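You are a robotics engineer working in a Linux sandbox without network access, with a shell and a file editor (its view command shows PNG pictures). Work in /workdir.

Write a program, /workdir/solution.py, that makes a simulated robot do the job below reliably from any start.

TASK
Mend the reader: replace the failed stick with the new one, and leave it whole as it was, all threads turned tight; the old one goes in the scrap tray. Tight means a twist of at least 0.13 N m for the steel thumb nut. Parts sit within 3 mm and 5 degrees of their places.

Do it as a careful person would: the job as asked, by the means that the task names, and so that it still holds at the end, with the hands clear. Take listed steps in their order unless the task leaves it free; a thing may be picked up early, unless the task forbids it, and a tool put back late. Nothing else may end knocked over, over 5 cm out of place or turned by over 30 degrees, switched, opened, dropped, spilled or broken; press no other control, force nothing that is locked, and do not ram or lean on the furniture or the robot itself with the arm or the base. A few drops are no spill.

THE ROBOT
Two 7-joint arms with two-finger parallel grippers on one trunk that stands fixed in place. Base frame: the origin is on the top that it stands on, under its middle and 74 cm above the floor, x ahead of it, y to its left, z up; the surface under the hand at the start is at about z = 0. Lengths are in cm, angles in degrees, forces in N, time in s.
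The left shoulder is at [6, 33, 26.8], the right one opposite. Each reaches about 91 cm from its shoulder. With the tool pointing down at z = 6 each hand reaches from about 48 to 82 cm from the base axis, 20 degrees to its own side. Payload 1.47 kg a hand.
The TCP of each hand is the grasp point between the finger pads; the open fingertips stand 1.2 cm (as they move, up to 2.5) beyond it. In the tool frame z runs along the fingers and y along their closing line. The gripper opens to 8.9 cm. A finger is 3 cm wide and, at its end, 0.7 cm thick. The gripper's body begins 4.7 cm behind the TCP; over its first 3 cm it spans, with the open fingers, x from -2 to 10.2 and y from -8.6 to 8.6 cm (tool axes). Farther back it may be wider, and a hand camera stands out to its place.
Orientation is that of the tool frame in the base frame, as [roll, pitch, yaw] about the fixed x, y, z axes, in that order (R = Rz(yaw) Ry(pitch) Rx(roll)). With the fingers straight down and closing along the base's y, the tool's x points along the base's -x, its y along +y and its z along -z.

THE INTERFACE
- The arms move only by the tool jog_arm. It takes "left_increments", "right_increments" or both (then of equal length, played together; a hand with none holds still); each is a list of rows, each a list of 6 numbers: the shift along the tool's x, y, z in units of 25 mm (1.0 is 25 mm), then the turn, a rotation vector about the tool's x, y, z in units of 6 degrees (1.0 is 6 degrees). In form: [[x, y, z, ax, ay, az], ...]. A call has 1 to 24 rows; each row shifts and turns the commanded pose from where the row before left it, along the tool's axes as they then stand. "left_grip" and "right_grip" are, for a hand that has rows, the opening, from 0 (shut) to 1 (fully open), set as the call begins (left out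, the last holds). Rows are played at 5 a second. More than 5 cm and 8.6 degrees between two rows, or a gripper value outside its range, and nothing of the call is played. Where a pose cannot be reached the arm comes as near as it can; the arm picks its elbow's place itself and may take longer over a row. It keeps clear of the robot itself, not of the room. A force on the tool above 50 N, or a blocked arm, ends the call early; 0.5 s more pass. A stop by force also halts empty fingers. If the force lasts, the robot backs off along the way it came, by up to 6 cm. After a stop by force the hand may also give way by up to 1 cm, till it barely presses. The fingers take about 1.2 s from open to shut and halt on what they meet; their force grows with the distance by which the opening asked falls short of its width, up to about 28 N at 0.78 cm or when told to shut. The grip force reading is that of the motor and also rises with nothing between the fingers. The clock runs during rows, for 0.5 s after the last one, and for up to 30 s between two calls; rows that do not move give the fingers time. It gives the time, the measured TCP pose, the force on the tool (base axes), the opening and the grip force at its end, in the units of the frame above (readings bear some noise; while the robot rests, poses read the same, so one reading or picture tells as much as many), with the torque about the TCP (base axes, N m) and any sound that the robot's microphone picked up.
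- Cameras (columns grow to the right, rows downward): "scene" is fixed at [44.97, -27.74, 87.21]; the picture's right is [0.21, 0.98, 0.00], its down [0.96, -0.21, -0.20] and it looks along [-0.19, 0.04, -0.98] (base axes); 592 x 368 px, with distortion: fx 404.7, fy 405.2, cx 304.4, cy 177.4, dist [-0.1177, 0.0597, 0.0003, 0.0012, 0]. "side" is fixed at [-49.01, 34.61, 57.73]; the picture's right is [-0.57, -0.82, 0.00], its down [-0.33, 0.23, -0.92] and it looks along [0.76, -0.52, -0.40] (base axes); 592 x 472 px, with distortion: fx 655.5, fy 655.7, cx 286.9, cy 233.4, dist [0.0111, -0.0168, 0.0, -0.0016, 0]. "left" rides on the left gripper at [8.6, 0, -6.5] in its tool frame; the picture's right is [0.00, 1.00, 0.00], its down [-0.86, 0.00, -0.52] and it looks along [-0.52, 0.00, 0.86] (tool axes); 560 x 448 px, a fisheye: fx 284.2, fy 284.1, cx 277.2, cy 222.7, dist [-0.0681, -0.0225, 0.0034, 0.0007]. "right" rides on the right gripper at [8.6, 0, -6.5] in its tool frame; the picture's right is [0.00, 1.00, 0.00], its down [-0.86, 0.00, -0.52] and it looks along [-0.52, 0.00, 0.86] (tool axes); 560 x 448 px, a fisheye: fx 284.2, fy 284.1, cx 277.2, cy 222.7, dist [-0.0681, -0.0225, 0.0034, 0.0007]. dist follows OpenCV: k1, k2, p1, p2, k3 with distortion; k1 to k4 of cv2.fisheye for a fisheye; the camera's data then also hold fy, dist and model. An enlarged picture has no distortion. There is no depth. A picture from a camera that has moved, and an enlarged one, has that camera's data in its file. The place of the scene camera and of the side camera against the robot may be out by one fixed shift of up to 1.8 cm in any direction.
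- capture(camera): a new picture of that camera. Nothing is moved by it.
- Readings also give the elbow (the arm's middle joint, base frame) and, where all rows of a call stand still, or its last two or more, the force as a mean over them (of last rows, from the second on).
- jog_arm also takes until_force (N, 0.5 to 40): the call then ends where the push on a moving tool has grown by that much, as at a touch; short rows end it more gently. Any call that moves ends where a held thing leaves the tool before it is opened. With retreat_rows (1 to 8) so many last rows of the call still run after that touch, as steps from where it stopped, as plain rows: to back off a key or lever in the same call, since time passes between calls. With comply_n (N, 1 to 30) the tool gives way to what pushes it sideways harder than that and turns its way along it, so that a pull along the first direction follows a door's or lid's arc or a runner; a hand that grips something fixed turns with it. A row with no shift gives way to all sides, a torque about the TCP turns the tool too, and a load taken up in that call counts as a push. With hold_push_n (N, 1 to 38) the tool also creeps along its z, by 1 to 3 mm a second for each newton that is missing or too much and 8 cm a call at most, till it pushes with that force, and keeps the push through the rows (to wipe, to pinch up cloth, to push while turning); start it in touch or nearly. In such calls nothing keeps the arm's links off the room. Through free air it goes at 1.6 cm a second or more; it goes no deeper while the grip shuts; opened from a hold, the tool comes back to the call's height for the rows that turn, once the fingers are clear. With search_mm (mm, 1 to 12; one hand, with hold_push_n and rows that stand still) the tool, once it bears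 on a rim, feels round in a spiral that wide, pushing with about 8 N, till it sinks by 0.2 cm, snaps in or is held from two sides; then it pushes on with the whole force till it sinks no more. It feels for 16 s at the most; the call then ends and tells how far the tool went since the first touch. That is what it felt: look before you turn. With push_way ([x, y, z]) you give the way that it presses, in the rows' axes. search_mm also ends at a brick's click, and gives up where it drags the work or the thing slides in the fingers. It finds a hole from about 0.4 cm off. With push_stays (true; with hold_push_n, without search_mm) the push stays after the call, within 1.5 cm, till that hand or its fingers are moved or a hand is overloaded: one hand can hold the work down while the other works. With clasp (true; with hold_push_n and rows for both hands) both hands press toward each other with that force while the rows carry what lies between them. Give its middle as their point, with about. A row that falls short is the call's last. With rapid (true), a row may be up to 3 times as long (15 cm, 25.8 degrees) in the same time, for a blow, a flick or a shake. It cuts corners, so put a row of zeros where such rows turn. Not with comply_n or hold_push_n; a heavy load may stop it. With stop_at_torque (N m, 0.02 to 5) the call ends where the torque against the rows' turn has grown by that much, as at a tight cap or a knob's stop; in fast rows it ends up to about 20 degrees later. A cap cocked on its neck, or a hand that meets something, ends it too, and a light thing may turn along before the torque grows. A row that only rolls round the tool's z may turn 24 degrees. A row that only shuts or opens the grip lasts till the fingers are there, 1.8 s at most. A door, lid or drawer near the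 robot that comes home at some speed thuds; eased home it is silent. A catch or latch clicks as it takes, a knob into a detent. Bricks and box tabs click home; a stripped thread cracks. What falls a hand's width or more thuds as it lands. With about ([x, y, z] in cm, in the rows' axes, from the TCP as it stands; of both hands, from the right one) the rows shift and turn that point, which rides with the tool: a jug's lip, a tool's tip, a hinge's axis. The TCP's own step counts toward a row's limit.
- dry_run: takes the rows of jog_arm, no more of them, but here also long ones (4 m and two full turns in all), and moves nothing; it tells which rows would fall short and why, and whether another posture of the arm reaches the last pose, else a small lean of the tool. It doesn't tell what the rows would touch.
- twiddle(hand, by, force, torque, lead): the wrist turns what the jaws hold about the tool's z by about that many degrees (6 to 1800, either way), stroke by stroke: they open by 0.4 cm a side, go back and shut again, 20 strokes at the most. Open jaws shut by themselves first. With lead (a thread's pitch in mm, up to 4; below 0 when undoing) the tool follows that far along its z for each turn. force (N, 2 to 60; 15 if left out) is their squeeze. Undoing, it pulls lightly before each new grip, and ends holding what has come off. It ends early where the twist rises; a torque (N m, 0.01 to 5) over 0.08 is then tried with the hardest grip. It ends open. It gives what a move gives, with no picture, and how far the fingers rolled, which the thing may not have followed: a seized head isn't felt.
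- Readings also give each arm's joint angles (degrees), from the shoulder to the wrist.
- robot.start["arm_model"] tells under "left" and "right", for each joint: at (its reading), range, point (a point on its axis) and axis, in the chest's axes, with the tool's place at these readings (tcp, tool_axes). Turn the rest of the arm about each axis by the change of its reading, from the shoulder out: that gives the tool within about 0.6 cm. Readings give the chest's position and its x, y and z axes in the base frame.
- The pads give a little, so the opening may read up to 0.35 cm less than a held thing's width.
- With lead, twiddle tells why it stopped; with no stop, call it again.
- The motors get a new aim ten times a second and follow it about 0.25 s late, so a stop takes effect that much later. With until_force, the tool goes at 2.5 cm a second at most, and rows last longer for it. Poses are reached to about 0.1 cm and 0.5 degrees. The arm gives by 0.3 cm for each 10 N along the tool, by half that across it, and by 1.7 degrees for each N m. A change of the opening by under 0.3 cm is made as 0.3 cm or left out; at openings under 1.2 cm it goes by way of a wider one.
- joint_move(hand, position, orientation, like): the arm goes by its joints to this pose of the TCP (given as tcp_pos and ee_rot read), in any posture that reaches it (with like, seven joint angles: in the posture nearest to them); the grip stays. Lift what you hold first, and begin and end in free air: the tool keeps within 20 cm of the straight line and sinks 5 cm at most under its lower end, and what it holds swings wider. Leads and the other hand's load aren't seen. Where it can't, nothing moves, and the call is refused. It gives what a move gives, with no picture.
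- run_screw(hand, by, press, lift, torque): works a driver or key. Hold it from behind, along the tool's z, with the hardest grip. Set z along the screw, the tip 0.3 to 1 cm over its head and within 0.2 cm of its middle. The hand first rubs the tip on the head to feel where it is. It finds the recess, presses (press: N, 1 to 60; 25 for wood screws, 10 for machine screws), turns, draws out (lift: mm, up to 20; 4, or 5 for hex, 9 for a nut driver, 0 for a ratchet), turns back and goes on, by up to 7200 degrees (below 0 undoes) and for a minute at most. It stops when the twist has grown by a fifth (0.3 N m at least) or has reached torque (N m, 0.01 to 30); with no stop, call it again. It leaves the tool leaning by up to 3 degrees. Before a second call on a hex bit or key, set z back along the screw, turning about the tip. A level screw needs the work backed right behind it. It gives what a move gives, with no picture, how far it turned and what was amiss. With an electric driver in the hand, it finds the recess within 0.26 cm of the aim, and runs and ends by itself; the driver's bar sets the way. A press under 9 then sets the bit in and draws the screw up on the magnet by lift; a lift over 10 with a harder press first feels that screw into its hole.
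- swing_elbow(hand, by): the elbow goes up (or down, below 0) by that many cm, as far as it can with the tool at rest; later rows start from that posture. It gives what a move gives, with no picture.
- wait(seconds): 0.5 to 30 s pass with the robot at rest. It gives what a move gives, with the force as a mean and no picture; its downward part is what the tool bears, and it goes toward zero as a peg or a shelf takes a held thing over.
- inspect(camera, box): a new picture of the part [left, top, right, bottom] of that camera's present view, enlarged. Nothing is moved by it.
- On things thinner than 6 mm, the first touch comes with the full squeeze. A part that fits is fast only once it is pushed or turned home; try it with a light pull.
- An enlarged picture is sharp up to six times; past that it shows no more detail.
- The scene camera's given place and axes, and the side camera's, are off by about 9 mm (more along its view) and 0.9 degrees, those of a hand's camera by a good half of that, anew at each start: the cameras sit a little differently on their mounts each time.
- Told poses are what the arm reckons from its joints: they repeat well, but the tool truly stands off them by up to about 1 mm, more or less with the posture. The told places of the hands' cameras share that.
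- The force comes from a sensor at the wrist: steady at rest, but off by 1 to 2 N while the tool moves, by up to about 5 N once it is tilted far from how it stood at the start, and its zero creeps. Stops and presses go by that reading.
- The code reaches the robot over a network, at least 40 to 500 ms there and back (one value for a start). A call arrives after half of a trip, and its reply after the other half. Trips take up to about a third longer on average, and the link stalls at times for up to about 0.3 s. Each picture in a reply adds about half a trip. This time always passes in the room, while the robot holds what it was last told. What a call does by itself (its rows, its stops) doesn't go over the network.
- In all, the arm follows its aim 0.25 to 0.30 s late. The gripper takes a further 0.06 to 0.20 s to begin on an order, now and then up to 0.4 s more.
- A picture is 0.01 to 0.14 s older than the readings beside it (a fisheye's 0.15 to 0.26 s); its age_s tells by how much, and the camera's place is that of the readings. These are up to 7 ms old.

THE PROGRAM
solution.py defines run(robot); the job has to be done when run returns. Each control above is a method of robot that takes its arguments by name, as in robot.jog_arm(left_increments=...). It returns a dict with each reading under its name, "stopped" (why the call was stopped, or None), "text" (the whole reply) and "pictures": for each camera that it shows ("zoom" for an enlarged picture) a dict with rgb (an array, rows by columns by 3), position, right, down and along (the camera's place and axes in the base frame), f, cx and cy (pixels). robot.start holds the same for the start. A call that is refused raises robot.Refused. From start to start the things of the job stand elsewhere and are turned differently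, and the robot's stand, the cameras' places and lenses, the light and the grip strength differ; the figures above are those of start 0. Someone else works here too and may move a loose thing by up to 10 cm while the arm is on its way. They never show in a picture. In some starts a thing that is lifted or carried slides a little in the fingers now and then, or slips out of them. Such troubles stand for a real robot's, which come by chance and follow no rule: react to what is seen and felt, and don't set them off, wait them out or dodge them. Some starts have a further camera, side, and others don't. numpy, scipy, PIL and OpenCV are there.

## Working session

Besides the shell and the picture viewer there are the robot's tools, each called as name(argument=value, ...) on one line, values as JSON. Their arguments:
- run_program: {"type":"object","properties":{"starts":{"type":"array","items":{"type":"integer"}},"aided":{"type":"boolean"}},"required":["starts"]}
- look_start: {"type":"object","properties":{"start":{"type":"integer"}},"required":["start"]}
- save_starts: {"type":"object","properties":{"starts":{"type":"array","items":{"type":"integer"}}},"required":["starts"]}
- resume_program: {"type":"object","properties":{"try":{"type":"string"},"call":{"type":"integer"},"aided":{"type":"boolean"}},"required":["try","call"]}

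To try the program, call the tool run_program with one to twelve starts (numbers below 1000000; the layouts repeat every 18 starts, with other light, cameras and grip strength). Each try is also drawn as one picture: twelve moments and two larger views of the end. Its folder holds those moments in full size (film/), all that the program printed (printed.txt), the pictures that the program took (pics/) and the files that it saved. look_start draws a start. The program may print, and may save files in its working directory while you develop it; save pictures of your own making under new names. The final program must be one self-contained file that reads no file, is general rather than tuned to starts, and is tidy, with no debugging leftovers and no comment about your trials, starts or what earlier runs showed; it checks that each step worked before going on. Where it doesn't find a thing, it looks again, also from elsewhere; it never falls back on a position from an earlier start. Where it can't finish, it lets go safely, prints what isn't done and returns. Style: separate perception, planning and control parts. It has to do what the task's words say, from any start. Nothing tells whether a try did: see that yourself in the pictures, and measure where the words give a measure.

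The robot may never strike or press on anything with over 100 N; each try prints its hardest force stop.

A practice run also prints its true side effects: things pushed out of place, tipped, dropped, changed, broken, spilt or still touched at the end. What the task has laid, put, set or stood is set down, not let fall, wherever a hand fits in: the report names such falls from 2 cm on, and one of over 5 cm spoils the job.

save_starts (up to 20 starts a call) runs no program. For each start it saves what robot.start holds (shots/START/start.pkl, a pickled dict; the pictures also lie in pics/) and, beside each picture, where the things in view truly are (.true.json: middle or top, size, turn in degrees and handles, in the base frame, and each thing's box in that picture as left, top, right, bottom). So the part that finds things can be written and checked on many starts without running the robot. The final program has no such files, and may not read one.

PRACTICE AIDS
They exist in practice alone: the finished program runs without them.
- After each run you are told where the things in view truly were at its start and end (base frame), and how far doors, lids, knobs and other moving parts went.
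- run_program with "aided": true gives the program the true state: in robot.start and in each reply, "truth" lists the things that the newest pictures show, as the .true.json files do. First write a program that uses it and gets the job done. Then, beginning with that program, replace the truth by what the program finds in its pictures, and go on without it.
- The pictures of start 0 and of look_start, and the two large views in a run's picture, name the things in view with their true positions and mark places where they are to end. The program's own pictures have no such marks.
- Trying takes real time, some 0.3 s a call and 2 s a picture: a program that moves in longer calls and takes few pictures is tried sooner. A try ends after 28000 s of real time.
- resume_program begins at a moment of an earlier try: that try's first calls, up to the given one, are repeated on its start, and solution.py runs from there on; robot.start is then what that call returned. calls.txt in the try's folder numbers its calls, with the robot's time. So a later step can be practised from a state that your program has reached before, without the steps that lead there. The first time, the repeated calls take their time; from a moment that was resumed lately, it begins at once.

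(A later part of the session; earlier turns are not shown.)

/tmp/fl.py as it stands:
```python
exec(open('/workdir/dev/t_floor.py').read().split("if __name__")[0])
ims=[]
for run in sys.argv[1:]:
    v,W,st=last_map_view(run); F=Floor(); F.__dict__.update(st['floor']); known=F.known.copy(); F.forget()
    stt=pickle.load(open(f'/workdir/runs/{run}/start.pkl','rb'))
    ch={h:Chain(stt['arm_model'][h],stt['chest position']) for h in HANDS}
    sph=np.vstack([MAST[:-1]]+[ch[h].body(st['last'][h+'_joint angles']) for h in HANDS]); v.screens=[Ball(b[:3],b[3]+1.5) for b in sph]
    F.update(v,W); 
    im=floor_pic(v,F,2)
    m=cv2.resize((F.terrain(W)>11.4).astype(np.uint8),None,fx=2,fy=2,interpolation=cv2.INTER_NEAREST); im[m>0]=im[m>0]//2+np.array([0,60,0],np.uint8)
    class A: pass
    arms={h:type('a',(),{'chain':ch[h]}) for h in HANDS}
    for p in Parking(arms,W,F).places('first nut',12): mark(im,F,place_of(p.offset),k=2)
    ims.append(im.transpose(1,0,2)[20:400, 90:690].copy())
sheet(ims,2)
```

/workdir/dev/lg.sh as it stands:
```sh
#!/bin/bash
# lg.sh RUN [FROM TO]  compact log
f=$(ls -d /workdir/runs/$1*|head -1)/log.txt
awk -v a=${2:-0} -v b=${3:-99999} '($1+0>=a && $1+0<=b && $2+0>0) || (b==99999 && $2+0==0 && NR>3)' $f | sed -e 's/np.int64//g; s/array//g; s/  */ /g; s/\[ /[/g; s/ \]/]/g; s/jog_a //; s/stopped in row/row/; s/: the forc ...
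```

View /workdir/runs/039_start123/film.png

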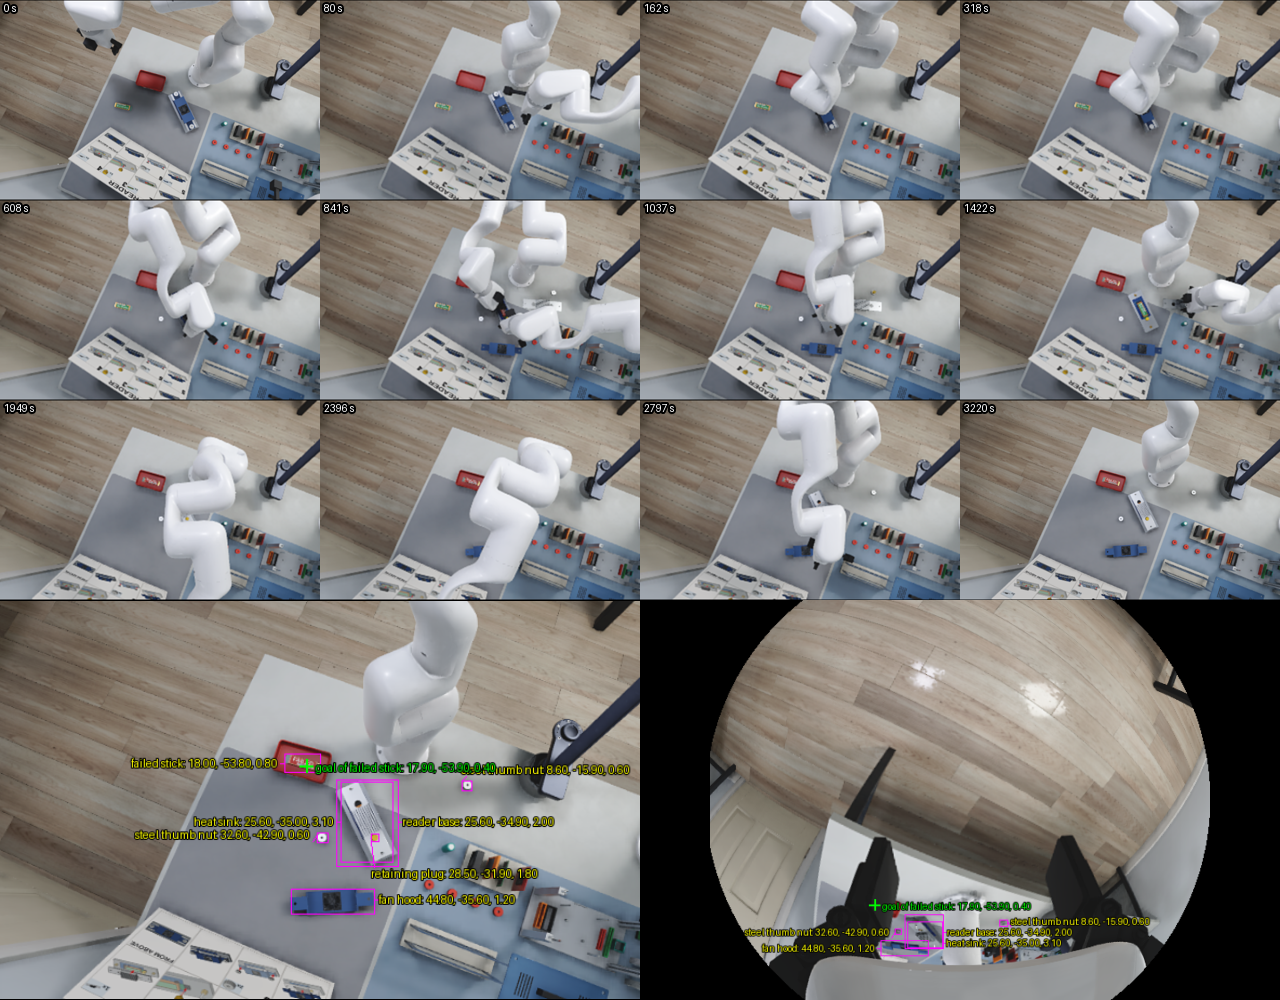

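```bash
cd /workdir && dev/lg.sh 039_start117 314 345 | grep -v -E 'APPROACH|COME_DOWN|CLOSE_ON|LOCATE True|TRAVEL True' | cut -c1-200 | head -60
```

```text
 314 582.2 REFIT second nut on None True rating 0.98 moved [0.05 -0.02 0 0.01 0.02 0] ERR [0.01 -0.02 -0.05] yaw 83.0 tilt 0
 314 582.2 CONFIRM True
 314 582.2 MOVE_PART True cpu 1.2
 314 582.2 ===== 5 take the hood off
 314 582.2 CHOOSE_VISIT ('right', (1)) cpu 2.1
 314 582.2 ROUTE ('left', ([-39.02, 58.99, 34.]), 'top 34.0 cost 8.6')
 314 582.2 ROUTE ('left', ([26.86, -10.24, 34.]), 'top 34.0 cost 0.0')
 315 589.1 l 17 [4.46 14.53 -26.7 0 0.62 0] -> [26.9, -10.2, 33.97] [179.9, 0.0, -172.0] F [0.2, 0.0, -0.7] T [0.01, 0.03, 0.0] w 3.16 q [45 0 19 98 0 82 -108] 
 316 594.6 joint l 1 [0 0 0 0 0 0] -> [-35.58, 56.94, 33.99] [-179.9, 0.1, 150.3] F [0.5, -0.3, -0.3] T [0.07, 0.07, -0.01] w 3.2 q [-140 0 -10 98 0 82 0] 
 316 594.6 ROUTE ('left', ([-39.02, 58.99, 34.]), 'top 34.0 cost 0.0')
 317 596.9 l 7 [4. 0.03 -0.01 -0.03 0.03 0.09] -> [-39.02, 58.99, 34.02] [-179.8, 0.0, 150.1] F [0.5, -0.4, -0.6] T [0.07, 0.06, 0.0] w 3.16 
 318 598.4 r 1 [0 0 0 0 0 0] grip=6.2 -> [-39.05, -58.99, 34.02] [-179.9, -0.1, -149.8] F [0.0, 0.1, 0.4] T [-0.01, -0.01, -0.01] w 6.21 
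 318 598.4 ROUTE ('right', ([22.51, -13.45, 10.87]), 'top 34.0 cost 9.8')
 318 598.4 ROUTE ('right', ([-35.57, -56.99, 34.]), 'top 34.0 cost 0.0')
 319 600.8 r 7 [-4.01 0 0.01 -0.05 -0.05 -0.1] -> [-35.58, -56.99, 33.97] [-179.9, -0.1, -149.8] F [-0.2, -0.2, 0.2] T [0.04, -0.03, -0.02] w 6.21 
 320 604.9 joint r 1 [0 0 0 0 0 0] -> [25.38, -10.08, 34.05] [-179.8, 0.1, 127.9] F [0.7, -0.4, 0.4] T [0.07, 0.08, -0.03] w 6.21 q [6 -42 29 128 19 90 -100] 
 320 604.9 ROUTE ('right', ([22.51, -13.45, 10.87]), 'top 34.0 cost 0.5')
 321 608.5 r 14 [-4.08 -4.23 22.72 0.22 17.99 -0.04] -> [22.53, -13.45, 10.87] [-179.7, -18.1, 127.5] F [0.1, -0.3, 0.4] T [0.04, -0.02, -0.02] w 6.21 q [12 -36 27 167 42 56 -121] 
 322 608.5 RATE reader right 0.97 [22.09 -12.87 -0.03] yaw 127.8 moved [0.01 -0.06 -0.03 0.1 0.2 -0.04] ERR [-0.01 0.04 -0.08] yaw -0.2 tilt 0
 323 610.9 r 6 [-0.63 0.05 2.06 -0.16 -0.2 -0.1] force=6 -> [22.51, -13.39, 8.75] [-179.8, -17.7, 127.6] F [0.0, -0.5, 0.4] T [0.06, -0.01, -0.03] w 6.21 
 324 613.3 r 8 [-0.74 0 2.29 -0.01 0.03 -0.05] force=5 -> [22.54, -13.4, 6.28] [-179.8, -17.7, 127.6] F [0.3, -0.3, 0.1] T [0.04, 0.03, -0.02] w 6.21 
 325 614.8 r 1 [0 0 0 0 0 0] grip=3.8 -> [22.56, -13.41, 6.29] [-179.9, -17.7, 128.1] F [0.0, -0.5, 0.9] T [-0.02, -0.06, -0.04] w 4.79 
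 326 617.5 r 10 [0.65 0.01 -2.09 0.05 -0.05 -0.24] force=9 -> [22.58, -13.42, 8.43] [-179.9, -17.7, 128.1] F [0.2, -0.2, -0.2] T [0.03, 0.01, -0.02] w 4.79 
 326 617.5 ROUTE ('right', ([-16.63, -37.7 , 6.72]), 'top 16.2 cost 7.5')
 326 617.5 ROUTE ('right', ([25.38, -10.1 , 34.]), 'top 34.0 cost 0.0')
 327 623.5 r 24 [5.4 4.23 -24.87 -0.1 -17.7 0.02] -> [25.36, -10.21, 33.98] [179.8, -0.2, 128.4] F [0.0, 0.1, -0.4] T [-0.02, -0.02, -0.02] w 4.79 q [6 -42 29 129 19 89 -100] 
 328 629.1 joint r 1 [0 0 0 0 0 0] -> [-23.32, -39.1, 34.01] [-180.0, 0.0, 23.2] F [0.2, -0.2, -0.2] T [0.03, 0.03, -0.01] w 4.88 q [133 -48 36 128 26 94 138] 
 328 629.1 ROUTE ('right', ([-16.63, -37.7 , 6.72]), 'top 34.0 cost 0.3')
 329 634.7 r 24 [2.12 1.35 27.75 -0.05 17.9 0.1] -> [-16.63, -37.68, 6.75] [-179.9, -17.7, 22.7] F [-0.2, -0.5, 0.3] T [0.08, 0.01, 0.0] w 4.88 q [128 -38 71 158 36 62 141] 
 330 634.7 REFIT hood on right False rating 0.39 moved [0.26 -0.02 0.01 0.05 2.02 -0.06] ERR [-0.28 -0.1 0.14] yaw 1.7 tilt 8
 331 634.7 REFIT hood on right False rating 0.47 moved [0.01 -0.01 0.61 0.02 10.81 -0.08] ERR [-0.34 -0.11 0.72] yaw 1.7 tilt 8
 332 637.4 r 5 [1.67 0 -5.18 0 0 0] -> [-16.64, -37.69, 12.21] [-179.9, -17.7, 22.7] F [-0.2, -0.6, 0.1] T [0.08, -0.01, 0.0] w 4.88 q [134 -46 60 155 32 74 140] 
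 332 637.4 ROUTE ('right', ([-16.35, -34.96, 12.21]), 'top 12.2 cost 0.6')
 333 640.5 r 11 [1.7 -2.04 0.52 9.13 0.07 -28.61] -> [-16.4, -34.92, 12.15] [179.9, -17.9, 52.8] F [0.1, -0.5, 0.1] T [0.06, 0.02, 0.0] w 4.88 
 334 646.0 r 24 [-2.16 0.01 6.67 0.03 0 -0.01] force=6 -> [-16.35, -34.88, 5.11] [179.8, -17.9, 52.8] F [-0.1, -0.7, 0.4] T [0.06, 0.01, 0.0] w 4.88 q [135 -35 69 165 29 49 120] 
 335 648.0 r 6 [-0.45 0 1.39 0.01 0 0] force=6 -> [-16.39, -34.89, 3.65] [179.9, -17.9, 52.8] F [-0.1, -0.4, 0.1] T [0.05, -0.01, 0.0] w 4.88 
 336 649.3 r 1 [0 0 0 0 0 0] grip=6.2 -> [-16.38, -34.89, 3.65] [179.9, -17.9, 52.8] F [-0.1, -0.6, 0.6] T [0.07, -0.01, 0.0] w 6.15 HEARD thud, thud 
 337 650.8 r 4 [1.38 0.01 -4.28 0 0 0] -> [-16.38, -34.97, 8.22] [179.9, -17.9, 52.8] F [0.0, -0.6, 0.6] T [0.08, 0.01, 0.0] w 6.15 q [139 -41 62 163 28 58 118] 
 337 650.8 FAIL in move_part the hood slid in the fingers
 337 650.8 PRINT Trouble: the hood slid in the fingers; looking for it.
 338 652.5 r 5 [1.44 0.03 -4.59 -0.02 0 0.01] -> [-16.32, -34.99, 12.99] [179.9, -17.9, 52.8] F [0.1, -0.6, 0.7] T [0.07, 0.03, 0.0] w 6.15 q [143 -48 53 160 24 69 116] 
 338 652.5 CHOOSE_VISIT ('right', (1))
 338 652.5 ROUTE ('right', ([-15.91, -34.37, 16.]), 'top 16.0 cost 0.3')
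 339 655.1 r 8 [1.35 -0.04 -2.77 -1.11 -17.9 7.67] -> [-15.89, -34.39, 15.98] [-179.8, 0.1, 45.1] F [-0.1, -0.1, 0.1] T [0.04, -0.02, -0.03] w 6.15 
 340 655.1 SEARCH_FALLEN hood [-15.91 -34.37] 2 [([-34.7, -12.0, -72.1], 175)]
 342 655.1 CHOOSE_VISIT ('right', (3))
 342 655.1 ROUTE ('right', ([-9.91, -34.37, 16.]), 'top 16.0 cost 6.2')
 342 655.1 ROUTE ('right', ([-23.93, -34.9 , 34.]), 'top 34.0 cost 0.0')
 343 663.7 r 14 [-6.05 -5.35 -17.99 -0.06 0.03 -0.07] -> [-23.97, -34.86, 34.0] [-179.8, 0.0, 45.1] F [0.2, -0.3, 0.2] T [0.05, 0.01, -0.02] w 6.15 q [136 -44 31 129 21 90 115] 
 344 669.7 joint r 1 [0 0 0 0 0 0] -> [-23.94, -35.53, 34.02] [179.8, 0.0, 135.0] F [0.2, -0.2, 0.4] T [0.04, 0.01, -0.02] w 6.15 q [-100 -59 -42 126 -36 102 92] 
 344 669.7 ROUTE ('right', ([-9.91, -34.37, 16.]), 'top 34.0 cost 0.8')
 345 673.4 r 14 [-9.05 10.69 18.03 0.06 0 0] -> [-9.93, -34.4, 16.05] [179.8, 0.0, 135.1] F [0.4, -0.2, 0.4] T [0.05, 0.03, -0.02] w 6.15 q [-124 -93 -40 171 -41 100 95] 
```

```bash
cd /workdir && grep -E "PRINT|=====" runs/039_start121/log.txt | head -24 | cut -c1-150; grep -E "PRINT|=====" runs/039_start110/log.txt | head -24 | cut -c1-150
```

```text
   0    0.0 ===== 0 find the reader, the new stick and the tray
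  52  104.0 ===== 1 undo the first nut
 164  299.0 ===== 2 put the first nut aside
 180  327.1 ===== 3 undo the second nut
 288  510.7 ===== 4 put the second nut aside
 304  537.2 ===== 5 take the hood off
 319  564.4 ===== 6 take the heat sink off
 335  592.3 ===== 7 look into the reader
 338  595.2 ===== 8 pull the plug
 441  854.9 ===== 9 put the plug aside
 542 1011.1 ===== 10 draw the old stick from its socket
 587 1100.8 ===== 11 put the old stick in the tray
 608 1143.2 ===== 12 lay the new stick in
 629 1186.6 ===== 13 push the new stick home
 676 1277.7 ===== 14 push the plug in
 718 1330.2 PRINT Trouble: the plug could not be picked up; trying another way.
 765 1383.8 PRINT Trouble: the plug could not be picked up; trying another way.
 806 1431.8 PRINT Trouble: the plug could not be picked up; trying another way.
 851 1480.0 PRINT Trouble: the plug could not be picked up; trying another way.
 898 1532.6 PRINT Trouble: the plug could not be picked up; trying another way.
 945 1584.4 PRINT Trouble: the plug could not be picked up; trying another way.
 984 1635.4 PRINT Trouble: the plug could not be picked up; trying another way.
1025 1683.9 PRINT Trouble: the plug could not be picked up; trying another way.
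1072 1736.9 PRINT Trouble: the plug could not be picked up; trying another way.
   0    0.0 ===== 0 find the reader, the new stick and the tray
  62  124.1 ===== 1 undo the first nut
 172  310.7 ===== 2 put the first nut aside
 188  336.2 ===== 3 undo the second nut
 377  651.0 PRINT Trouble: the second nut does not come off its thread; beginning the step again.
 379  656.0 ===== 3 undo the second nut
 535  905.5 ===== 4 put the second nut aside
 573  965.6 PRINT Trouble: the second nut could not be picked up; trying another way.
 582  980.1 PRINT Trouble: the second nut slipped out of the fingers; looking for it.
 605 1031.9 PRINT Trouble: the second nut is not where it fell; looking for it.
 633 1100.2 PRINT Trouble: the second nut is not where it fell; looking for it.
 660 1166.1 PRINT Trouble: the second nut is not where it fell; looking for it.
 708 1291.2 PRINT Trouble: the second nut could not be picked up; trying another way.
 711 1296.4 PRINT Trouble: the second nut is not where it fell; looking for it.
 737 1357.5 PRINT Trouble: the second nut is not where it fell; looking for it.
 772 1439.8 PRINT Trouble: the second nut is not where it fell; looking for it.
 819 1553.8 PRINT Trouble: the second nut could not be picked up; trying another way.
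 822 1560.2 PRINT Trouble: the second nut is not where it fell; looking for it.
 845 1617.6 PRINT Trouble: the second nut is not where it fell; looking for it.
 857 1636.9 PRINT Trouble: the second nut does not go into its place; beginning the step again.
 859 1643.7 ===== 4 put the second nut aside
 886 1728.5 PRINT Trouble: the second nut is not where it fell; looking for it.
 909 1784.9 PRINT Trouble: the second nut is not where it fell; looking for it.
 943 1865.7 PRINT Trouble: the second nut is not where it fell; looking for it.
```

```bash
cd /workdir && grep -n "class Grid" -A48 src/*.py | cut -d- -f3- | head -60; python3 /tmp/fl.py 039_start117 039_start121 039_start123 039_start110
```

```text
src/25_search.py:30:class Grid:
    """A lattice of places on a level plane; rows run along y and columns along x."""

    def __init__(self, low, high, step):
        self.low, self.step = np.array(low[:2], float), step
        self.xs, self.ys = (np.arange(low[k], high[k], step) for k in (0, 1))
        self.shape = len(self.ys), len(self.xs)

    def points(self, z=0.0):
        x, y = np.meshgrid(self.xs, self.ys)
        return np.dstack([x, y, np.full(x.shape, z)])

    def cells(self, points):
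        return (points[..., :2] - self.low) / self.step

    def read(self, values, points):
        cells = np.rint(self.cells(points)).astype(int)
        return values[np.clip(cells[..., 1], 0, self.shape[0] - 1), np.clip(cells[..., 0], 0, self.shape[1] - 1)]

    def fill(self, values, points, value):
        """Sets the cells under the points' convex hull."""
        hull = cv2.convexHull(np.rint(16 * self.cells(points)).astype(np.int32))
        cv2.fillConvexPoly(values, hull, float(value), shift=4)

    def disc(self, radius):
        size = 2 * int(round(radius / self.step)) + 1
        return cv2.getStructuringElement(cv2.MORPH_ELLIPSE, (size, size))

    def grown(self, values, radius):
        return cv2.dilate(values.astype(np.float32), self.disc(radius))

    def closed(self, mask, radius):
        return cv2.morphologyEx(mask.astype(np.uint8), cv2.MORPH_CLOSE, self.disc(radius),
                                borderType=cv2.BORDER_REPLICATE) > 0

    def picture(self, view, z):
        """The view's colours on the plane at this height, and where the view shows that plane."""
        points = self.points(z)
        seen = view.sees(points.reshape(-1, 3)).reshape(self.shape)
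        return view.colours(view.project(points)), seen


Sighting = collections.namedtuple("Sighting", "rating pose")


def best_first(sightings):
    return sorted(sightings, key=lambda sighting: -sighting.rating)
```

View /workdir/dev/m.png

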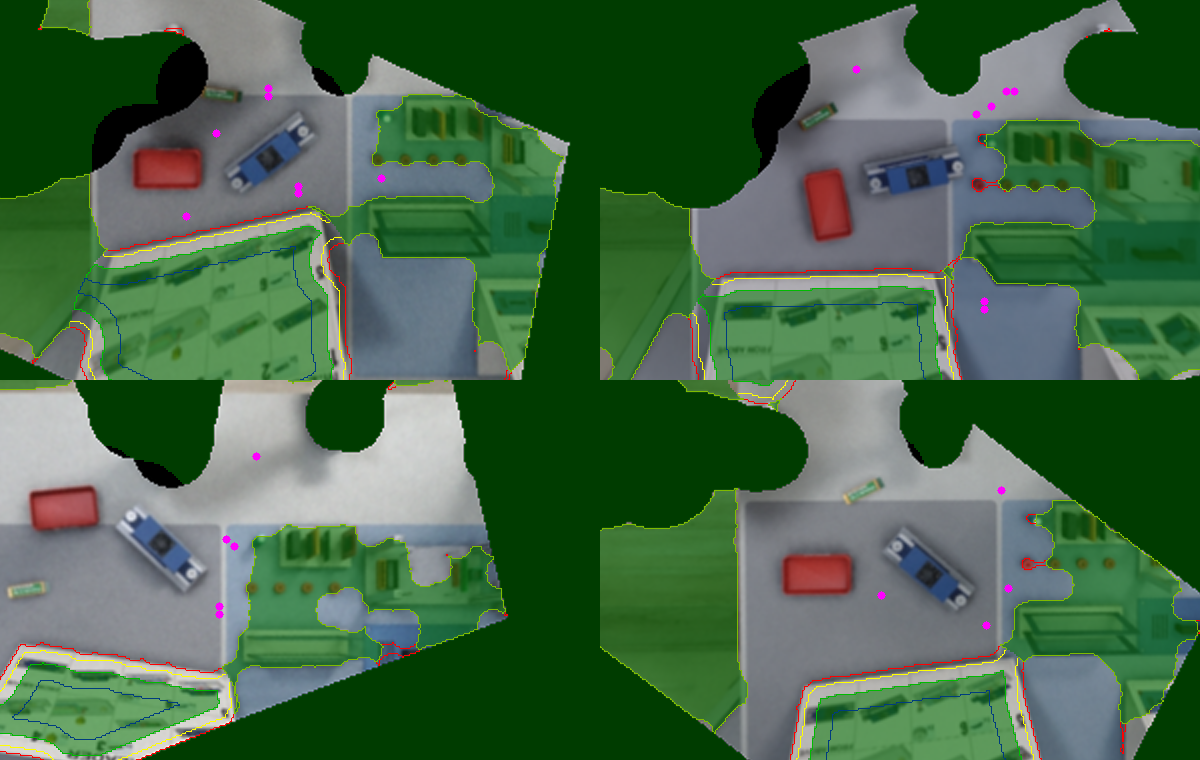

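```bash
cd /workdir && dev/lg.sh 039_start121 338 545 | grep -v -E 'APPROACH|COME_DOWN True|CLOSE_ON True|LOCATE True|TRAVEL True|ROUTE' | cut -c1-190 | awk 'NR<=150' | grep -v -E '^ ?[0-9]+ [0-9.]+ [lr] 3 \['
```

```text
 338 595.2 RATE reader left 0.90 [25.48 -4.8 0.02] yaw -78.0 moved [0.02 0.01 0.02 0 -0.02 0.01] ERR [-0.02 -0.1 -0.03] yaw -0.0 tilt 0
 338 595.2 ===== 8 pull the plug
 338 595.2 CHOOSE_PAIR ('right', 304, 9) cpu 4.5
 339 604.8 l 14 [-0.07 0 -21.98 -0.03 0.03 0.03] -> [25.34, -4.61, 34.06] [-179.9, -0.1, -78.1] F [0.2, -0.6, 0.2] T [0.09, 0.02, 0.0] w 5.95 q [29 -13 30 110 6 81 -21] 
 340 611.2 joint l 1 [0 0 0 0 0 0] -> [-35.53, 56.98, 33.94] [-180.0, -0.2, 150.0] F [-0.1, -0.9, 0.2] T [0.13, -0.03, 0.01] w 5.95 q [-142 0 -8 99 0 81 0] 
 341 613.4 l 7 [4.01 0 -0.01 0 -0.06 0] -> [-39.02, 59.03, 33.95] [-180.0, -0.1, 150.0] F [0.1, -0.8, 0.4] T [0.11, 0.01, 0.01] w 5.95 
 342 615.5 r 1 [0 0 0 0 0 0] grip=0.0 -> [-38.98, -59.0, 33.95] [-180.0, 0.0, -149.9] F [0.0, 0.1, 0.2] T [-0.03, 0.0, 0.01] w 0.0 
 343 617.8 r 7 [-3.99 -0.01 -0.02 0 0 -0.05] -> [-35.56, -56.97, 33.9] [-180.0, 0.0, -149.9] F [0.0, 0.3, 0.4] T [-0.05, 0.0, 0.02] w 0.0 
 344 622.0 joint r 1 [0 0 0 0 0 0] -> [26.09, -7.84, 33.93] [-180.0, -0.3, -78.0] F [0.1, 0.2, 0.1] T [-0.04, 0.01, 0.02] w 0.0 q [44 -30 6 127 3 84 126] 
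 345 625.5 r 14 [9.61 -0.01 22.29 0.01 -36.07 0.01] -> [26.77, -11.03, 9.55] [179.9, 35.9, -78.1] F [0.4, 0.4, 1.3] T [-0.2, 0.03, 0.04] w 0.0 q [64 -28 -37 171 41 27 71] 
 346 625.5 RATE reader right 0.94 [25.5 -4.67 0.01] yaw -78.0 moved [-0.13 0.05 0.01 0.02 0.12 0.05] ERR [0 0.03 -0.04] yaw 0.0 tilt 0
 347 627.5 l 1 [0 0 0 0 0 0] grip=2.6 -> [-39.0, 59.02, 33.94] [180.0, -0.1, 150.0] F [0.2, -0.7, 0.4] T [0.11, 0.02, 0.01] w 2.55 
 348 629.8 l 7 [-4.01 0.01 -0.03 0 -0.05 0] -> [-35.5, 57.01, 34.05] [-180.0, -0.1, 149.9] F [0.0, -0.6, 0.3] T [0.09, -0.01, 0.01] w 2.55 
 349 635.2 joint l 1 [0 0 0 0 0 0] -> [24.65, -0.3, 34.03] [-179.8, -0.1, 77.0] F [0.0, -0.7, 0.4] T [0.11, -0.01, 0.01] w 2.55 q [59 -19 2 117 1 82 137] 
 350 638.8 l 14 [-0.03 0.07 24.15 -0.03 0.09 -0.01] -> [24.7, -0.27, 9.79] [-179.8, 0.0, 77.1] F [0.2, -0.9, 0.3] T [0.13, 0.02, 0.01] w 2.55 q [55 -4 5 145 1 39 137] 
 351 638.8 RATE reader left 0.94 [25.51 -4.79 0.03] yaw -77.9 moved [0.12 -0.01 0.03 0.02 0.02 0.03] ERR [0.01 -0.09 -0.02] yaw 0.1 tilt 0
 352 642.2 r 12 [-0.49 -0.06 5.02 0 -0.17 -0.07] force=6 -> [26.26, -7.64, 5.74] [-179.6, 36.4, -77.8] F [0.0, 0.3, 1.1] T [-0.18, 0.0, 0.01] w 0.0 q [92 -15 -52 165 72 21 48] 
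 353 644.1 r 9 [0.66 0.04 0.87 -0.08 0.08 0.04] force=4 -> [26.19, -7.69, 5.07] [-179.6, 36.4, -77.8] F [0.3, 0.5, 1.3] T [-0.2, 0.03, 0.03] w 0.0 STOP row 7 (right hand) touch
 361 654.2 BEAR (True, [('left', ([-0.1, 0.1, 0])), ('right', ([-2.1, 2.5, 35.7]))])
 362 654.2 RATE reader left 0.97 [25.51 -4.79 0.03] yaw -77.9 moved [0 0 0.03 0.07 0 0.01] ERR [0.01 -0.09 -0.02] yaw 0.1 tilt 0
 363 656.9 l 8 [-0.1 0.03 3.08 -0.14 -0.06 -0.02] force=6 -> [24.65, -0.4, 6.7] [-179.8, 0.0, 77.0] F [-0.1, -0.8, 0.4] T [0.11, -0.01, 0.0] w 2.55 
 364 658.9 l 7 [0.02 0.01 2.38 -0.08 0.01 -0.02] force=5 -> [24.69, -0.38, 4.74] [-179.8, 0.0, 77.0] F [-0.5, -0.2, 1.5] T [0.09, -0.01, 0.0] w 2.52 STOP row 7 (left hand) touch
 364 658.9 COME_DOWN False
 364 658.9 JOIN_IN False
 365 659.9 r 2 [-0.05 0.05 -0.19 0 0 0] -> [26.17, -7.78, 5.18] [-179.2, 37.5, -77.4] F [0.4, 0.6, 1.5] T [-0.25, 0.03, 0.04] w 0.0 
 366 660.8 l 1 [0 0 0 0 0 0] grip=2.6 -> [24.71, -0.39, 4.74] [-179.8, 0.0, 77.1] F [-0.3, -0.4, 1.2] T [0.11, -0.01, 0.0] w 2.52 
 367 662.9 l 7 [0 0.02 -8. 0 0 -0.07] -> [24.69, -0.38, 12.67] [-179.8, 0.0, 77.1] F [0.0, -0.7, 0.4] T [0.1, -0.02, 0.0] w 2.55 q [54 -8 6 144 1 44 137] 
 368 664.9 r 7 [-0.08 -0.01 -8.1 0.14 0 -0.08] -> [27.1, -12.63, 11.68] [-179.2, 37.5, -77.4] F [0.4, 0.7, 1.2] T [-0.24, 0.05, 0.05] w 0.0 q [54 -34 -34 171 34 34 74] 
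 369 668.6 r 14 [-8.13 -0.74 -20.36 -0.77 37.5 -0.26] -> [27.57, -12.16, 33.99] [-179.9, 0.2, -77.5] F [-0.4, 0.2, 0.6] T [-0.04, -0.05, 0.01] w 0.0 q [39 -35 3 130 2 85 119] 
 370 674.6 joint r 1 [0 0 0 0 0 0] -> [-35.53, -57.0, 33.99] [-179.8, -0.1, -150.1] F [-0.1, 0.3, 0.4] T [-0.05, -0.02, 0.01] w 0.0 q [-138 0 -12 98 0 81 0] 
 371 676.8 r 7 [4. 0 0 -0.06 -0.03 -0.03] -> [-39.01, -58.99, 33.98] [-179.8, -0.2, -150.1] F [0.1, 0.5, 0.6] T [-0.09, 0.02, 0.01] w 0.0 
 371 676.8 CHOOSE_PAIR ('right', 304, 15) cpu 7.9
 372 688.5 l 14 [0 -0.08 -21.28 -0.2 0 0] -> [24.68, -0.38, 33.97] [-179.8, 0.0, 77.1] F [-0.2, -0.7, 0.4] T [0.11, -0.04, 0.01] w 2.55 q [52 -19 7 117 2 81 136] 
 373 694.6 joint l 1 [0 0 0 0 0 0] -> [-35.53, 57.01, 33.99] [-179.9, 0.1, 150.3] F [-0.1, -0.9, 0.2] T [0.15, -0.02, 0.01] w 2.55 q [-137 0 -13 98 0 82 0] 
 374 696.8 l 7 [4. 0.01 -0.01 -0.03 0.03 0.09] -> [-38.96, 59.0, 33.98] [179.9, 0.0, 149.9] F [0.0, -1.0, 0.4] T [0.15, -0.01, 0.0] w 2.55 
 375 697.7 r 1 [0 0 0 0 0 0] grip=0.0 -> [-39.0, -58.99, 33.98] [-179.8, -0.2, -150.1] F [0.2, 0.3, 0.4] T [-0.05, 0.03, 0.02] w 0.0 
 376 700.0 r 7 [-4. 0.01 -0.02 -0.1 -0.1 0.05] -> [-35.48, -56.95, 33.98] [179.7, 0.1, -150.0] F [-0.3, 0.2, 0.5] T [-0.05, -0.03, 0.02] w 0.0 
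 377 706.0 joint r 1 [0 0 0 0 0 0] -> [26.16, -7.86, 34.01] [179.9, -0.1, -77.7] F [0.2, 0.1, 0.7] T [-0.02, 0.01, 0.02] w 0.0 q [-68 45 140 125 -27 92 158] 
 378 709.5 r 14 [9.67 0 22.3 0.16 -36.03 0.04] -> [26.77, -10.96, 9.58] [180.0, 35.8, -78.1] F [0.0, 0.6, 1.4] T [-0.24, -0.01, 0.01] w 0.0 q [-91 71 90 168 -62 40 141] 
 379 709.5 RATE reader right 0.94 [25.52 -4.67 0.01] yaw -78.0 moved [-0.12 0.03 0.01 0.05 0.08 -0.02] ERR [0.02 0.03 -0.04] yaw 0.0 tilt 0
 380 710.9 l 1 [0 0 0 0 0 0] grip=2.6 -> [-38.97, 59.0, 33.97] [179.9, 0.0, 149.9] F [0.0, -0.7, 0.3] T [0.1, 0.0, 0.0] w 2.55 
 381 713.2 l 7 [-3.98 0.01 -0.01 0.05 0 0.05] -> [-35.54, 57.05, 33.97] [-180.0, 0.0, 149.9] F [-0.3, -0.5, 0.2] T [0.08, -0.04, 0.01] w 2.55 
 382 720.5 joint l 1 [0 0 0 0 0 0] -> [24.45, -0.3, 34.04] [-179.9, 0.1, 127.0] F [-0.2, -0.5, 0.2] T [0.07, -0.03, 0.0] w 2.55 q [164 42 -127 116 32 92 157] 
 383 724.0 l 14 [0.01 0 24.16 -0.11 0.08 -0.01] -> [24.43, -0.2, 9.84] [-179.9, 0.0, 127.0] F [0.1, -0.5, 0.3] T [0.08, 0.01, 0.0] w 2.55 q [152 59 -97 140 64 71 142] 
 384 724.0 RATE reader left 0.91 [25.52 -4.76 0] yaw -78.1 moved [0.09 -0.02 0 -0.02 0.01 -0.13] ERR [0.02 -0.06 -0.05] yaw -0.1 tilt 0
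 385 727.5 r 12 [-0.47 -0.05 5.02 -0.02 -0.14 -0.02] force=6 -> [26.11, -7.72, 5.7] [180.0, 35.8, -78.1] F [0.1, 0.4, 1.5] T [-0.21, 0.0, 0.03] w 0.0 q [-74 63 77 164 -76 27 153] 
 386 729.4 r 9 [0.64 -0.02 0.88 -0.01 -0.08 -0.04] force=4 -> [26.18, -7.72, 5.07] [179.9, 36.3, -78.1] F [0.0, 0.1, 2.2] T [-0.21, 0.02, 0.03] w 0.0 STOP row 7 (right hand) touch
 392 737.0 BEAR (True, [('left', ([0.2, 0.4, -0.1])), ('right', ([-0.9, 1.1, 37.9]))])
 393 737.0 RATE reader left 0.96 [25.53 -4.76 0.03] yaw -78.1 moved [0 0 0.03 -0.05 -0.03 0.02] ERR [0.03 -0.06 -0.02] yaw -0.1 tilt 0
 394 739.6 l 8 [-0.09 -0.04 3.09 0.08 -0.04 0.09] force=6 -> [24.38, -0.3, 6.79] [-179.9, 0.1, 127.0] F [-0.1, -0.5, 0.2] T [0.08, -0.02, 0.0] w 2.55 
 395 741.9 l 8 [-0.03 0.01 2.41 -0.01 0.03 0.02] force=5 -> [24.44, -0.29, 4.72] [-179.9, 0.0, 127.0] F [-0.7, -0.1, 1.5] T [0.08, -0.05, -0.01] w 2.55 STOP row 8 (left hand) touch
 395 741.9 COME_DOWN False
 395 741.9 JOIN_IN False
 396 743.0 r 2 [-0.07 -0.01 -0.04 0 0 0] -> [26.15, -7.75, 5.07] [-178.9, 37.3, -77.2] F [-0.1, 0.6, 2.1] T [-0.21, -0.01, 0.01] w 0.0 
 397 743.8 l 1 [0 0 0 0 0 0] grip=2.6 -> [24.44, -0.3, 4.72] [-179.9, 0.0, 127.0] F [-0.5, -0.2, 0.9] T [0.08, -0.04, 0.0] w 2.55 
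 398 745.9 l 7 [-0.01 0 -8. 0 0 0] -> [24.47, -0.32, 12.69] [-179.9, 0.1, 127.0] F [-0.2, -0.5, 0.3] T [0.09, -0.03, 0.0] w 2.55 q [156 52 -102 139 56 68 146] 
 399 748.2 r 7 [-0.01 0 -8. 0 0.1 0] -> [27.07, -12.49, 11.47] [-178.8, 37.3, -77.2] F [0.3, 0.3, 1.5] T [-0.21, 0.03, 0.04] w 0.0 q [-97 82 93 168 -62 51 139] 
 400 752.0 r 14 [-8.15 -0.76 -20.6 -1.16 37.3 -0.39] -> [27.48, -11.95, 33.99] [-180.0, 0.2, -77.4] F [0.0, 0.0, 0.8] T [0.0, -0.01, 0.02] w 0.0 q [-71 52 141 127 -30 96 156] 
 401 758.6 joint r 1 [0 0 0 0 0 0] -> [-35.54, -57.01, 33.98] [-179.9, 0.1, -149.9] F [-0.3, 0.1, 0.8] T [-0.01, -0.04, 0.02] w 0.0 q [-132 0 -19 98 0 82 0] 
 402 761.6 r 7 [4. 0.01 -0.01 -0.03 0.03 0.03] -> [-39.01, -59.0, 34.0] [-179.9, 0.1, -149.9] F [-0.1, 0.5, 0.7] T [-0.07, -0.01, 0.02] w 0.0 
 402 761.6 CHOOSE_PAIR ('right', 330, 7) cpu 8.7
 403 774.1 l 14 [-0.03 -0.02 -21.29 -0.1 0.03 0] -> [24.51, -0.24, 33.91] [-179.9, 0.0, 127.0] F [0.0, -0.4, 0.2] T [0.05, 0.01, 0.0] w 2.55 q [152 54 -126 114 42 100 148] 
 404 781.3 joint l 1 [0 0 0 0 0 0] -> [-35.58, 56.98, 33.98] [179.9, 0.1, 150.0] F [0.1, -0.5, 0.1] T [0.08, 0.02, 0.01] w 2.55 q [-106 0 -44 98 0 82 0] 
 405 783.5 l 7 [3.99 0.01 -0.01 0.03 0.03 0] -> [-39.0, 59.03, 34.0] [179.9, 0.1, 149.9] F [0.1, -0.3, 0.2] T [0.05, 0.01, 0.0] w 2.55 
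 406 784.3 r 1 [0 0 0 0 0 0] grip=0.0 -> [-39.01, -59.01, 34.0] [-179.9, 0.1, -149.9] F [-0.1, 0.4, 0.8] T [-0.04, -0.03, 0.03] w 0.0 
 407 786.7 r 7 [-4. -0.01 0.01 -0.05 0.05 -0.05] -> [-35.54, -57.04, 34.03] [-179.9, 0.1, -149.9] F [-0.2, 0.1, 0.9] T [-0.02, -0.04, 0.02] w 0.0 
 408 791.1 joint r 1 [0 0 0 0 0 0] -> [26.7, -8.14, 34.05] [179.9, 0.0, 47.1] F [-0.4, -0.2, 0.8] T [0.03, -0.07, 0.03] w 0.0 q [30 -31 15 126 8 84 -5] 
 409 794.7 r 14 [0.01 9.83 22.72 36.04 -0.01 0.06] -> [29.13, -10.42, 8.98] [-144.1, 0.1, 46.9] F [-0.2, 0.1, 1.7] T [-0.13, -0.13, 0.0] w 0.0 q [31 -3 -6 148 40 57 -51] 
 410 794.7 RATE reader right 0.91 [25.47 -4.69 -0.03] yaw -77.9 moved [-0.07 -0.04 -0.03 0.07 -0.12 0.14] ERR [-0.03 0.01 -0.08] yaw 0.1 tilt 0
 411 796.1 l 1 [0 0 0 0 0 0] grip=2.6 -> [-39.0, 59.02, 34.0] [179.8, 0.1, 149.9] F [0.1, -0.6, 0.2] T [0.1, 0.0, 0.0] w 2.55 
 412 798.4 l 7 [-4. 0.01 0.01 0.08 0.05 0.05] -> [-35.55, 57.03, 33.97] [-179.9, -0.1, 150.0] F [0.1, -0.5, 0.3] T [0.09, 0.01, 0.0] w 2.55 
 413 805.7 joint l 1 [0 0 0 0 0 0] -> [24.77, 0.37, 34.0] [179.9, 0.1, -102.8] F [-0.3, -0.5, 0.5] T [0.08, -0.04, 0.0] w 2.55 q [-54 35 132 117 -25 88 -18] 
 414 809.2 l 14 [-4.21 0 23.69 0.13 15.11 0.04] -> [25.13, 1.8, 9.89] [-180.0, -15.0, -103.0] F [-0.2, -0.4, 0.0] T [0.07, -0.03, 0.0] w 2.55 q [-56 39 102 154 -48 36 -17] 
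 415 809.2 RATE reader left 0.94 [25.54 -4.83 0.09] yaw -77.9 moved [0.15 0.04 0.09 -0.03 -0.09 -0.01] ERR [0.04 -0.13 0.04] yaw 0.1 tilt 0
 416 812.8 r 12 [0.02 -0.48 5.01 -0.11 -0.04 -0.16] force=6 -> [26.67, -8.16, 5.2] [-144.1, 0.1, 47.0] F [0.1, 0.1, 1.5] T [-0.12, -0.07, 0.01] w 0.0 q [34 2 -2 151 48 49 -55] 
 417 815.0 r 9 [0.02 0.63 0.88 -0.01 0.01 -0.04] force=4 -> [26.7, -8.17, 4.45] [-144.1, 0.0, 47.0] F [-0.2, 0.0, 2.1] T [-0.11, -0.07, 0.02] w 0.0 STOP row 8 (right hand) touch
 425 825.0 BEAR (True, [('left', ([-0.1, 0 , -0.2])), ('right', ([-2.6, 2.4, 38.9]))])
 426 825.0 RATE reader left 0.93 [25.53 -4.8 0.08] yaw -77.9 moved [-0.03 0 0.08 -0.01 -0.12 0.05] ERR [0.03 -0.09 0.03] yaw 0.1 tilt 0
 427 827.7 l 8 [0.12 -0.08 3.01 -0.02 0.06 -0.06] force=6 -> [25.06, 0.9, 7.07] [-180.0, -15.0, -103.0] F [-0.1, -0.2, 0.2] T [0.04, -0.02, 0.01] w 2.55 
 428 829.9 l 8 [0 0.01 2.41 0.02 0.03 -0.03] force=5 -> [24.86, 0.3, 4.74] [-180.0, -15.0, -103.0] F [-0.1, -0.4, 0.0] T [0.06, -0.03, -0.01] w 2.55 
 429 831.4 l 1 [0 0 0 0 0 0] grip=0.47 -> [24.89, 0.29, 4.76] [-180.0, -15.0, -103.0] F [0.2, -0.5, 0.0] T [0.07, -0.01, 0.0] w 1.48 
 429 831.4 JOIN_IN True
 434 837.7 URGE (True, [('left', ([0.2, -0.5, 0.6])), ('right', ([-2.4, 2.3, 39.1]))])
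 435 839.5 l 6 [0.16 0.08 -0.92 -0.04 -0.06 0.05] force=8 -> [24.91, 0.24, 6.35] [-180.0, -15.0, -103.0] F [-0.1, -0.3, 0.1] T [0.06, -0.01, 0.0] w 1.48 
 436 840.6 l 2 [0.04 -0.03 0.02 0 0 0] -> [24.92, 0.24, 6.34] [-180.0, -15.0, -103.0] F [0.0, -0.3, 0.0] T [0.05, -0.01, 0.0] w 1.48 
 437 842.6 r 7 [0.71 -0.76 -1.3 0.8 0.42 -0.44] -> [26.7, -8.09, 4.45] [-143.4, -0.4, 47.0] F [0.2, 0.4, 1.9] T [-0.13, -0.07, 0.03] w 0.0 
 438 844.7 r 7 [0.08 -0.11 -7.98 -0.1 -0.1 0.2] -> [30.14, -11.29, 10.94] [-143.4, -0.4, 47.0] F [-0.1, 0.2, 1.5] T [-0.13, -0.09, 0.0] w 0.0 q [28 -4 -6 146 38 61 -51] 
 439 848.6 r 14 [0.13 -7.95 -21.27 -36.6 -0.39 0.13] -> [30.06, -11.24, 33.98] [179.8, -0.2, 46.9] F [0.2, 0.4, 0.8] T [-0.05, 0.02, 0.02] w 0.0 q [27 -31 12 126 6 84 -11] 
 440 852.8 joint r 1 [0 0 0 0 0 0] -> [-35.63, -56.95, 34.05] [-179.9, 0.3, -150.1] F [0.0, 0.2, 0.6] T [-0.02, 0.02, 0.02] w 0.0 q [-136 1 -15 98 0 82 0] 
 441 854.9 r 7 [3.98 -0.03 0 -0.03 0.09 -0.03] -> [-38.95, -59.03, 34.01] [180.0, -0.1, -150.1] F [0.2, 0.3, 0.8] T [-0.04, 0.03, 0.03] w 0.0 
 441 854.9 ===== 9 put the plug aside
 442 860.6 l 24 [22.46 8.38 5.14 -9.08 -0.14 34.] -> [6.32, -15.18, 7.16] [179.8, -14.8, -138.0] F [-0.4, -0.6, 0.2] T [0.1, -0.06, -0.01] w 1.48 q [14 40 72 131 -47 35 -21] 
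 443 860.6 RATE first nut left 0.92 [5.67 -15.81 0] yaw -138.2 moved [-0.08 -0.02 0 0 0 0] ERR [-0.03 -0.01 -0.05] yaw 84.8 tilt 0
 444 860.6 REFIT plug on left True rating 0.80 moved [0.01 -0.01 0.28 0.02 5.91 0] ERR [-0.16 -0.25 0.39] yaw -24.1 tilt 12
 445 862.5 l 4 [-1.15 -0.01 2.01 0.03 5.96 0.06] -> [6.68, -14.92, 4.97] [179.9, -21.0, -138.1] F [0.0, -0.6, 1.0] T [0.08, -0.06, -0.01] w 1.48 
 446 863.5 l 12 [-0.32 0 0.85 0 0 0] force=4.5 -> [6.65, -14.93, 4.97] [179.9, -21.0, -138.1] F [-0.6, -0.7, 0.3] T [0.08, -0.04, -0.02] w 1.48 STOP row 2 (left hand) touch
 447 864.7 wait ([-0.6, -0.5, 0.4], [0.09, -0.07, -0.01]) ([0.2, 0.3, 0.7], [-0.05, 0.03, 0.03]) 
 448 869.1 l 19 [-0.07 0 0.19 0 0 0] -> [6.72, -15.08, 4.87] [180.0, -21.0, -138.1] F [0.3, -1.4, 2.7] T [0.04, -0.07, -0.02] w 1.48 
 449 870.2 l 2 [0.08 -0.16 -0.08 0.1 0 0] -> [6.71, -15.05, 4.87] [179.9, -20.9, -138.1] F [-0.2, -0.2, 0.9] T [0.11, -0.04, -0.03] w 1.48 
 450 871.7 l 10 [-0.29 0 0.75 0 0 0] force=4.5 -> [6.71, -15.17, 4.86] [179.9, -21.0, -138.1] F [-0.4, -0.6, 0.4] T [0.09, -0.06, -0.02] w 1.48 STOP row 4 (left hand) touch
 451 872.9 wait ([-0.3, -0.5, 0.4], [0.08, -0.06, -0.02]) ([0.1, 0.3, 0.9], [-0.04, 0.01, 0.03]) 
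 452 873.9 l 2 [0.18 0 -0.47 0 0 0] -> [6.71, -15.17, 5.35] [179.9, -21.0, -138.1] F [-0.3, -0.7, -0.2] T [0.09, -0.03, -0.02] w 1.48 
 454 876.6 l 11 [-0.29 0 0.78 0 0 0] force=4.5 -> [6.67, -15.0, 4.89] [-179.9, -20.5, -138.1] F [-0.3, -0.7, 0.5] T [0.08, -0.07, -0.02] w 1.48 STOP row 4 (left hand) touch
 455 877.9 wait ([-0.4, -0.7, 0.4], [0.09, -0.08, -0.02]) ([0.1, 0.3, 0.6], [-0.05, 0.02, 0.03]) 
 456 882.3 l 19 [-0.07 0 0.19 0 0 0] -> [6.69, -15.01, 4.71] [-179.9, -20.5, -138.2] F [-0.3, -0.6, 0.2] T [0.1, -0.06, -0.01] w 1.48 
 457 883.4 l 2 [0 -0.02 -0.02 -0.04 0 0.09] -> [6.69, -15.02, 4.71] [-179.9, -20.5, -138.2] F [-0.1, -0.6, 0.1] T [0.08, -0.03, -0.02] w 1.48 
 458 885.4 l 9 [-0.22 0 0.59 0 0 0] force=4.5 -> [6.75, -15.02, 4.47] [-179.9, -20.5, -138.1] F [-0.2, -0.3, 0.5] T [0.07, -0.06, -0.01] w 1.48 STOP row 7 (left hand) touch
 459 886.5 wait ([-0.1, -0.5, 0.3], [0.09, -0.05, -0.02]) ([0.2, 0.3, 0.7], [-0.05, 0.03, 0.03]) 
 460 887.6 l 2 [0.18 0 -0.47 0 0 0] -> [6.71, -15.02, 4.98] [-179.9, -20.5, -138.2] F [0.0, -0.4, -0.2] T [0.04, -0.01, -0.02] w 1.48 
 462 890.4 l 11 [-0.32 0 0.84 0 0 0] force=4.5 -> [6.57, -14.87, 4.84] [179.9, -21.0, -138.6] F [0.0, -0.4, 0.4] T [0.08, -0.04, -0.01] w 1.48 STOP row 4 (left hand) touch
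 463 891.6 wait ([-0.1, -0.4, 0.0], [0.05, -0.03, -0.01]) ([0.2, 0.4, 0.8], [-0.06, 0.04, 0.04]) 
 464 896.1 l 19 [-0.07 0 0.19 0 0 0] -> [6.55, -14.9, 4.71] [179.9, -21.0, -138.6] F [-0.1, -0.5, 0.1] T [0.06, -0.04, -0.01] w 1.48 
 465 897.1 l 2 [0.06 -0.01 -0.05 0 0 0] -> [6.54, -14.9, 4.7] [179.9, -21.0, -138.6] F [-0.2, -0.4, 0.0] T [0.05, -0.04, -0.01] w 1.48 
 466 899.2 l 9 [-0.23 0 0.59 0 0 0] force=4.5 -> [6.59, -14.91, 4.43] [179.9, -21.0, -138.6] F [0.0, -0.3, 0.6] T [0.08, -0.07, -0.01] w 1.48 STOP row 8 (left hand) touch
 467 900.5 wait ([-0.1, -0.5, 0.2], [0.08, -0.04, -0.01]) ([0.3, 0.5, 0.7], [-0.07, 0.05, 0.03]) 
 468 901.5 l 2 [0.18 0 -0.47 0 0 0] -> [6.57, -14.89, 4.9] [179.9, -20.9, -138.6] F [-0.1, -0.4, 0.1] T [0.06, -0.03, -0.02] w 1.48 
 470 904.6 l 11 [-0.3 0 0.8 0 0 0] force=4.5 -> [6.48, -15.01, 4.67] [179.9, -21.0, -138.1] F [-0.1, -0.4, 0.1] T [0.07, -0.03, -0.02] w 1.48 STOP row 6 (left hand) touch
 471 905.9 wait ([-0.1, -0.4, 0.0], [0.07, -0.03, -0.01]) ([0.2, 0.2, 0.7], [-0.04, 0.04, 0.04]) 
 472 910.4 l 19 [-0.07 0 0.19 0 0 0] -> [6.47, -15.07, 4.5] [179.9, -20.9, -138.1] F [0.2, -0.4, 0.0] T [0.06, 0.02, -0.03] w 1.48 
 473 911.4 l 2 [0.06 -0.04 -0.01 0 -0.1 0] -> [6.47, -15.09, 4.51] [-179.9, -20.5, -138.2] F [-0.2, -0.2, -0.1] T [0.03, -0.04, 0.0] w 1.48 
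```

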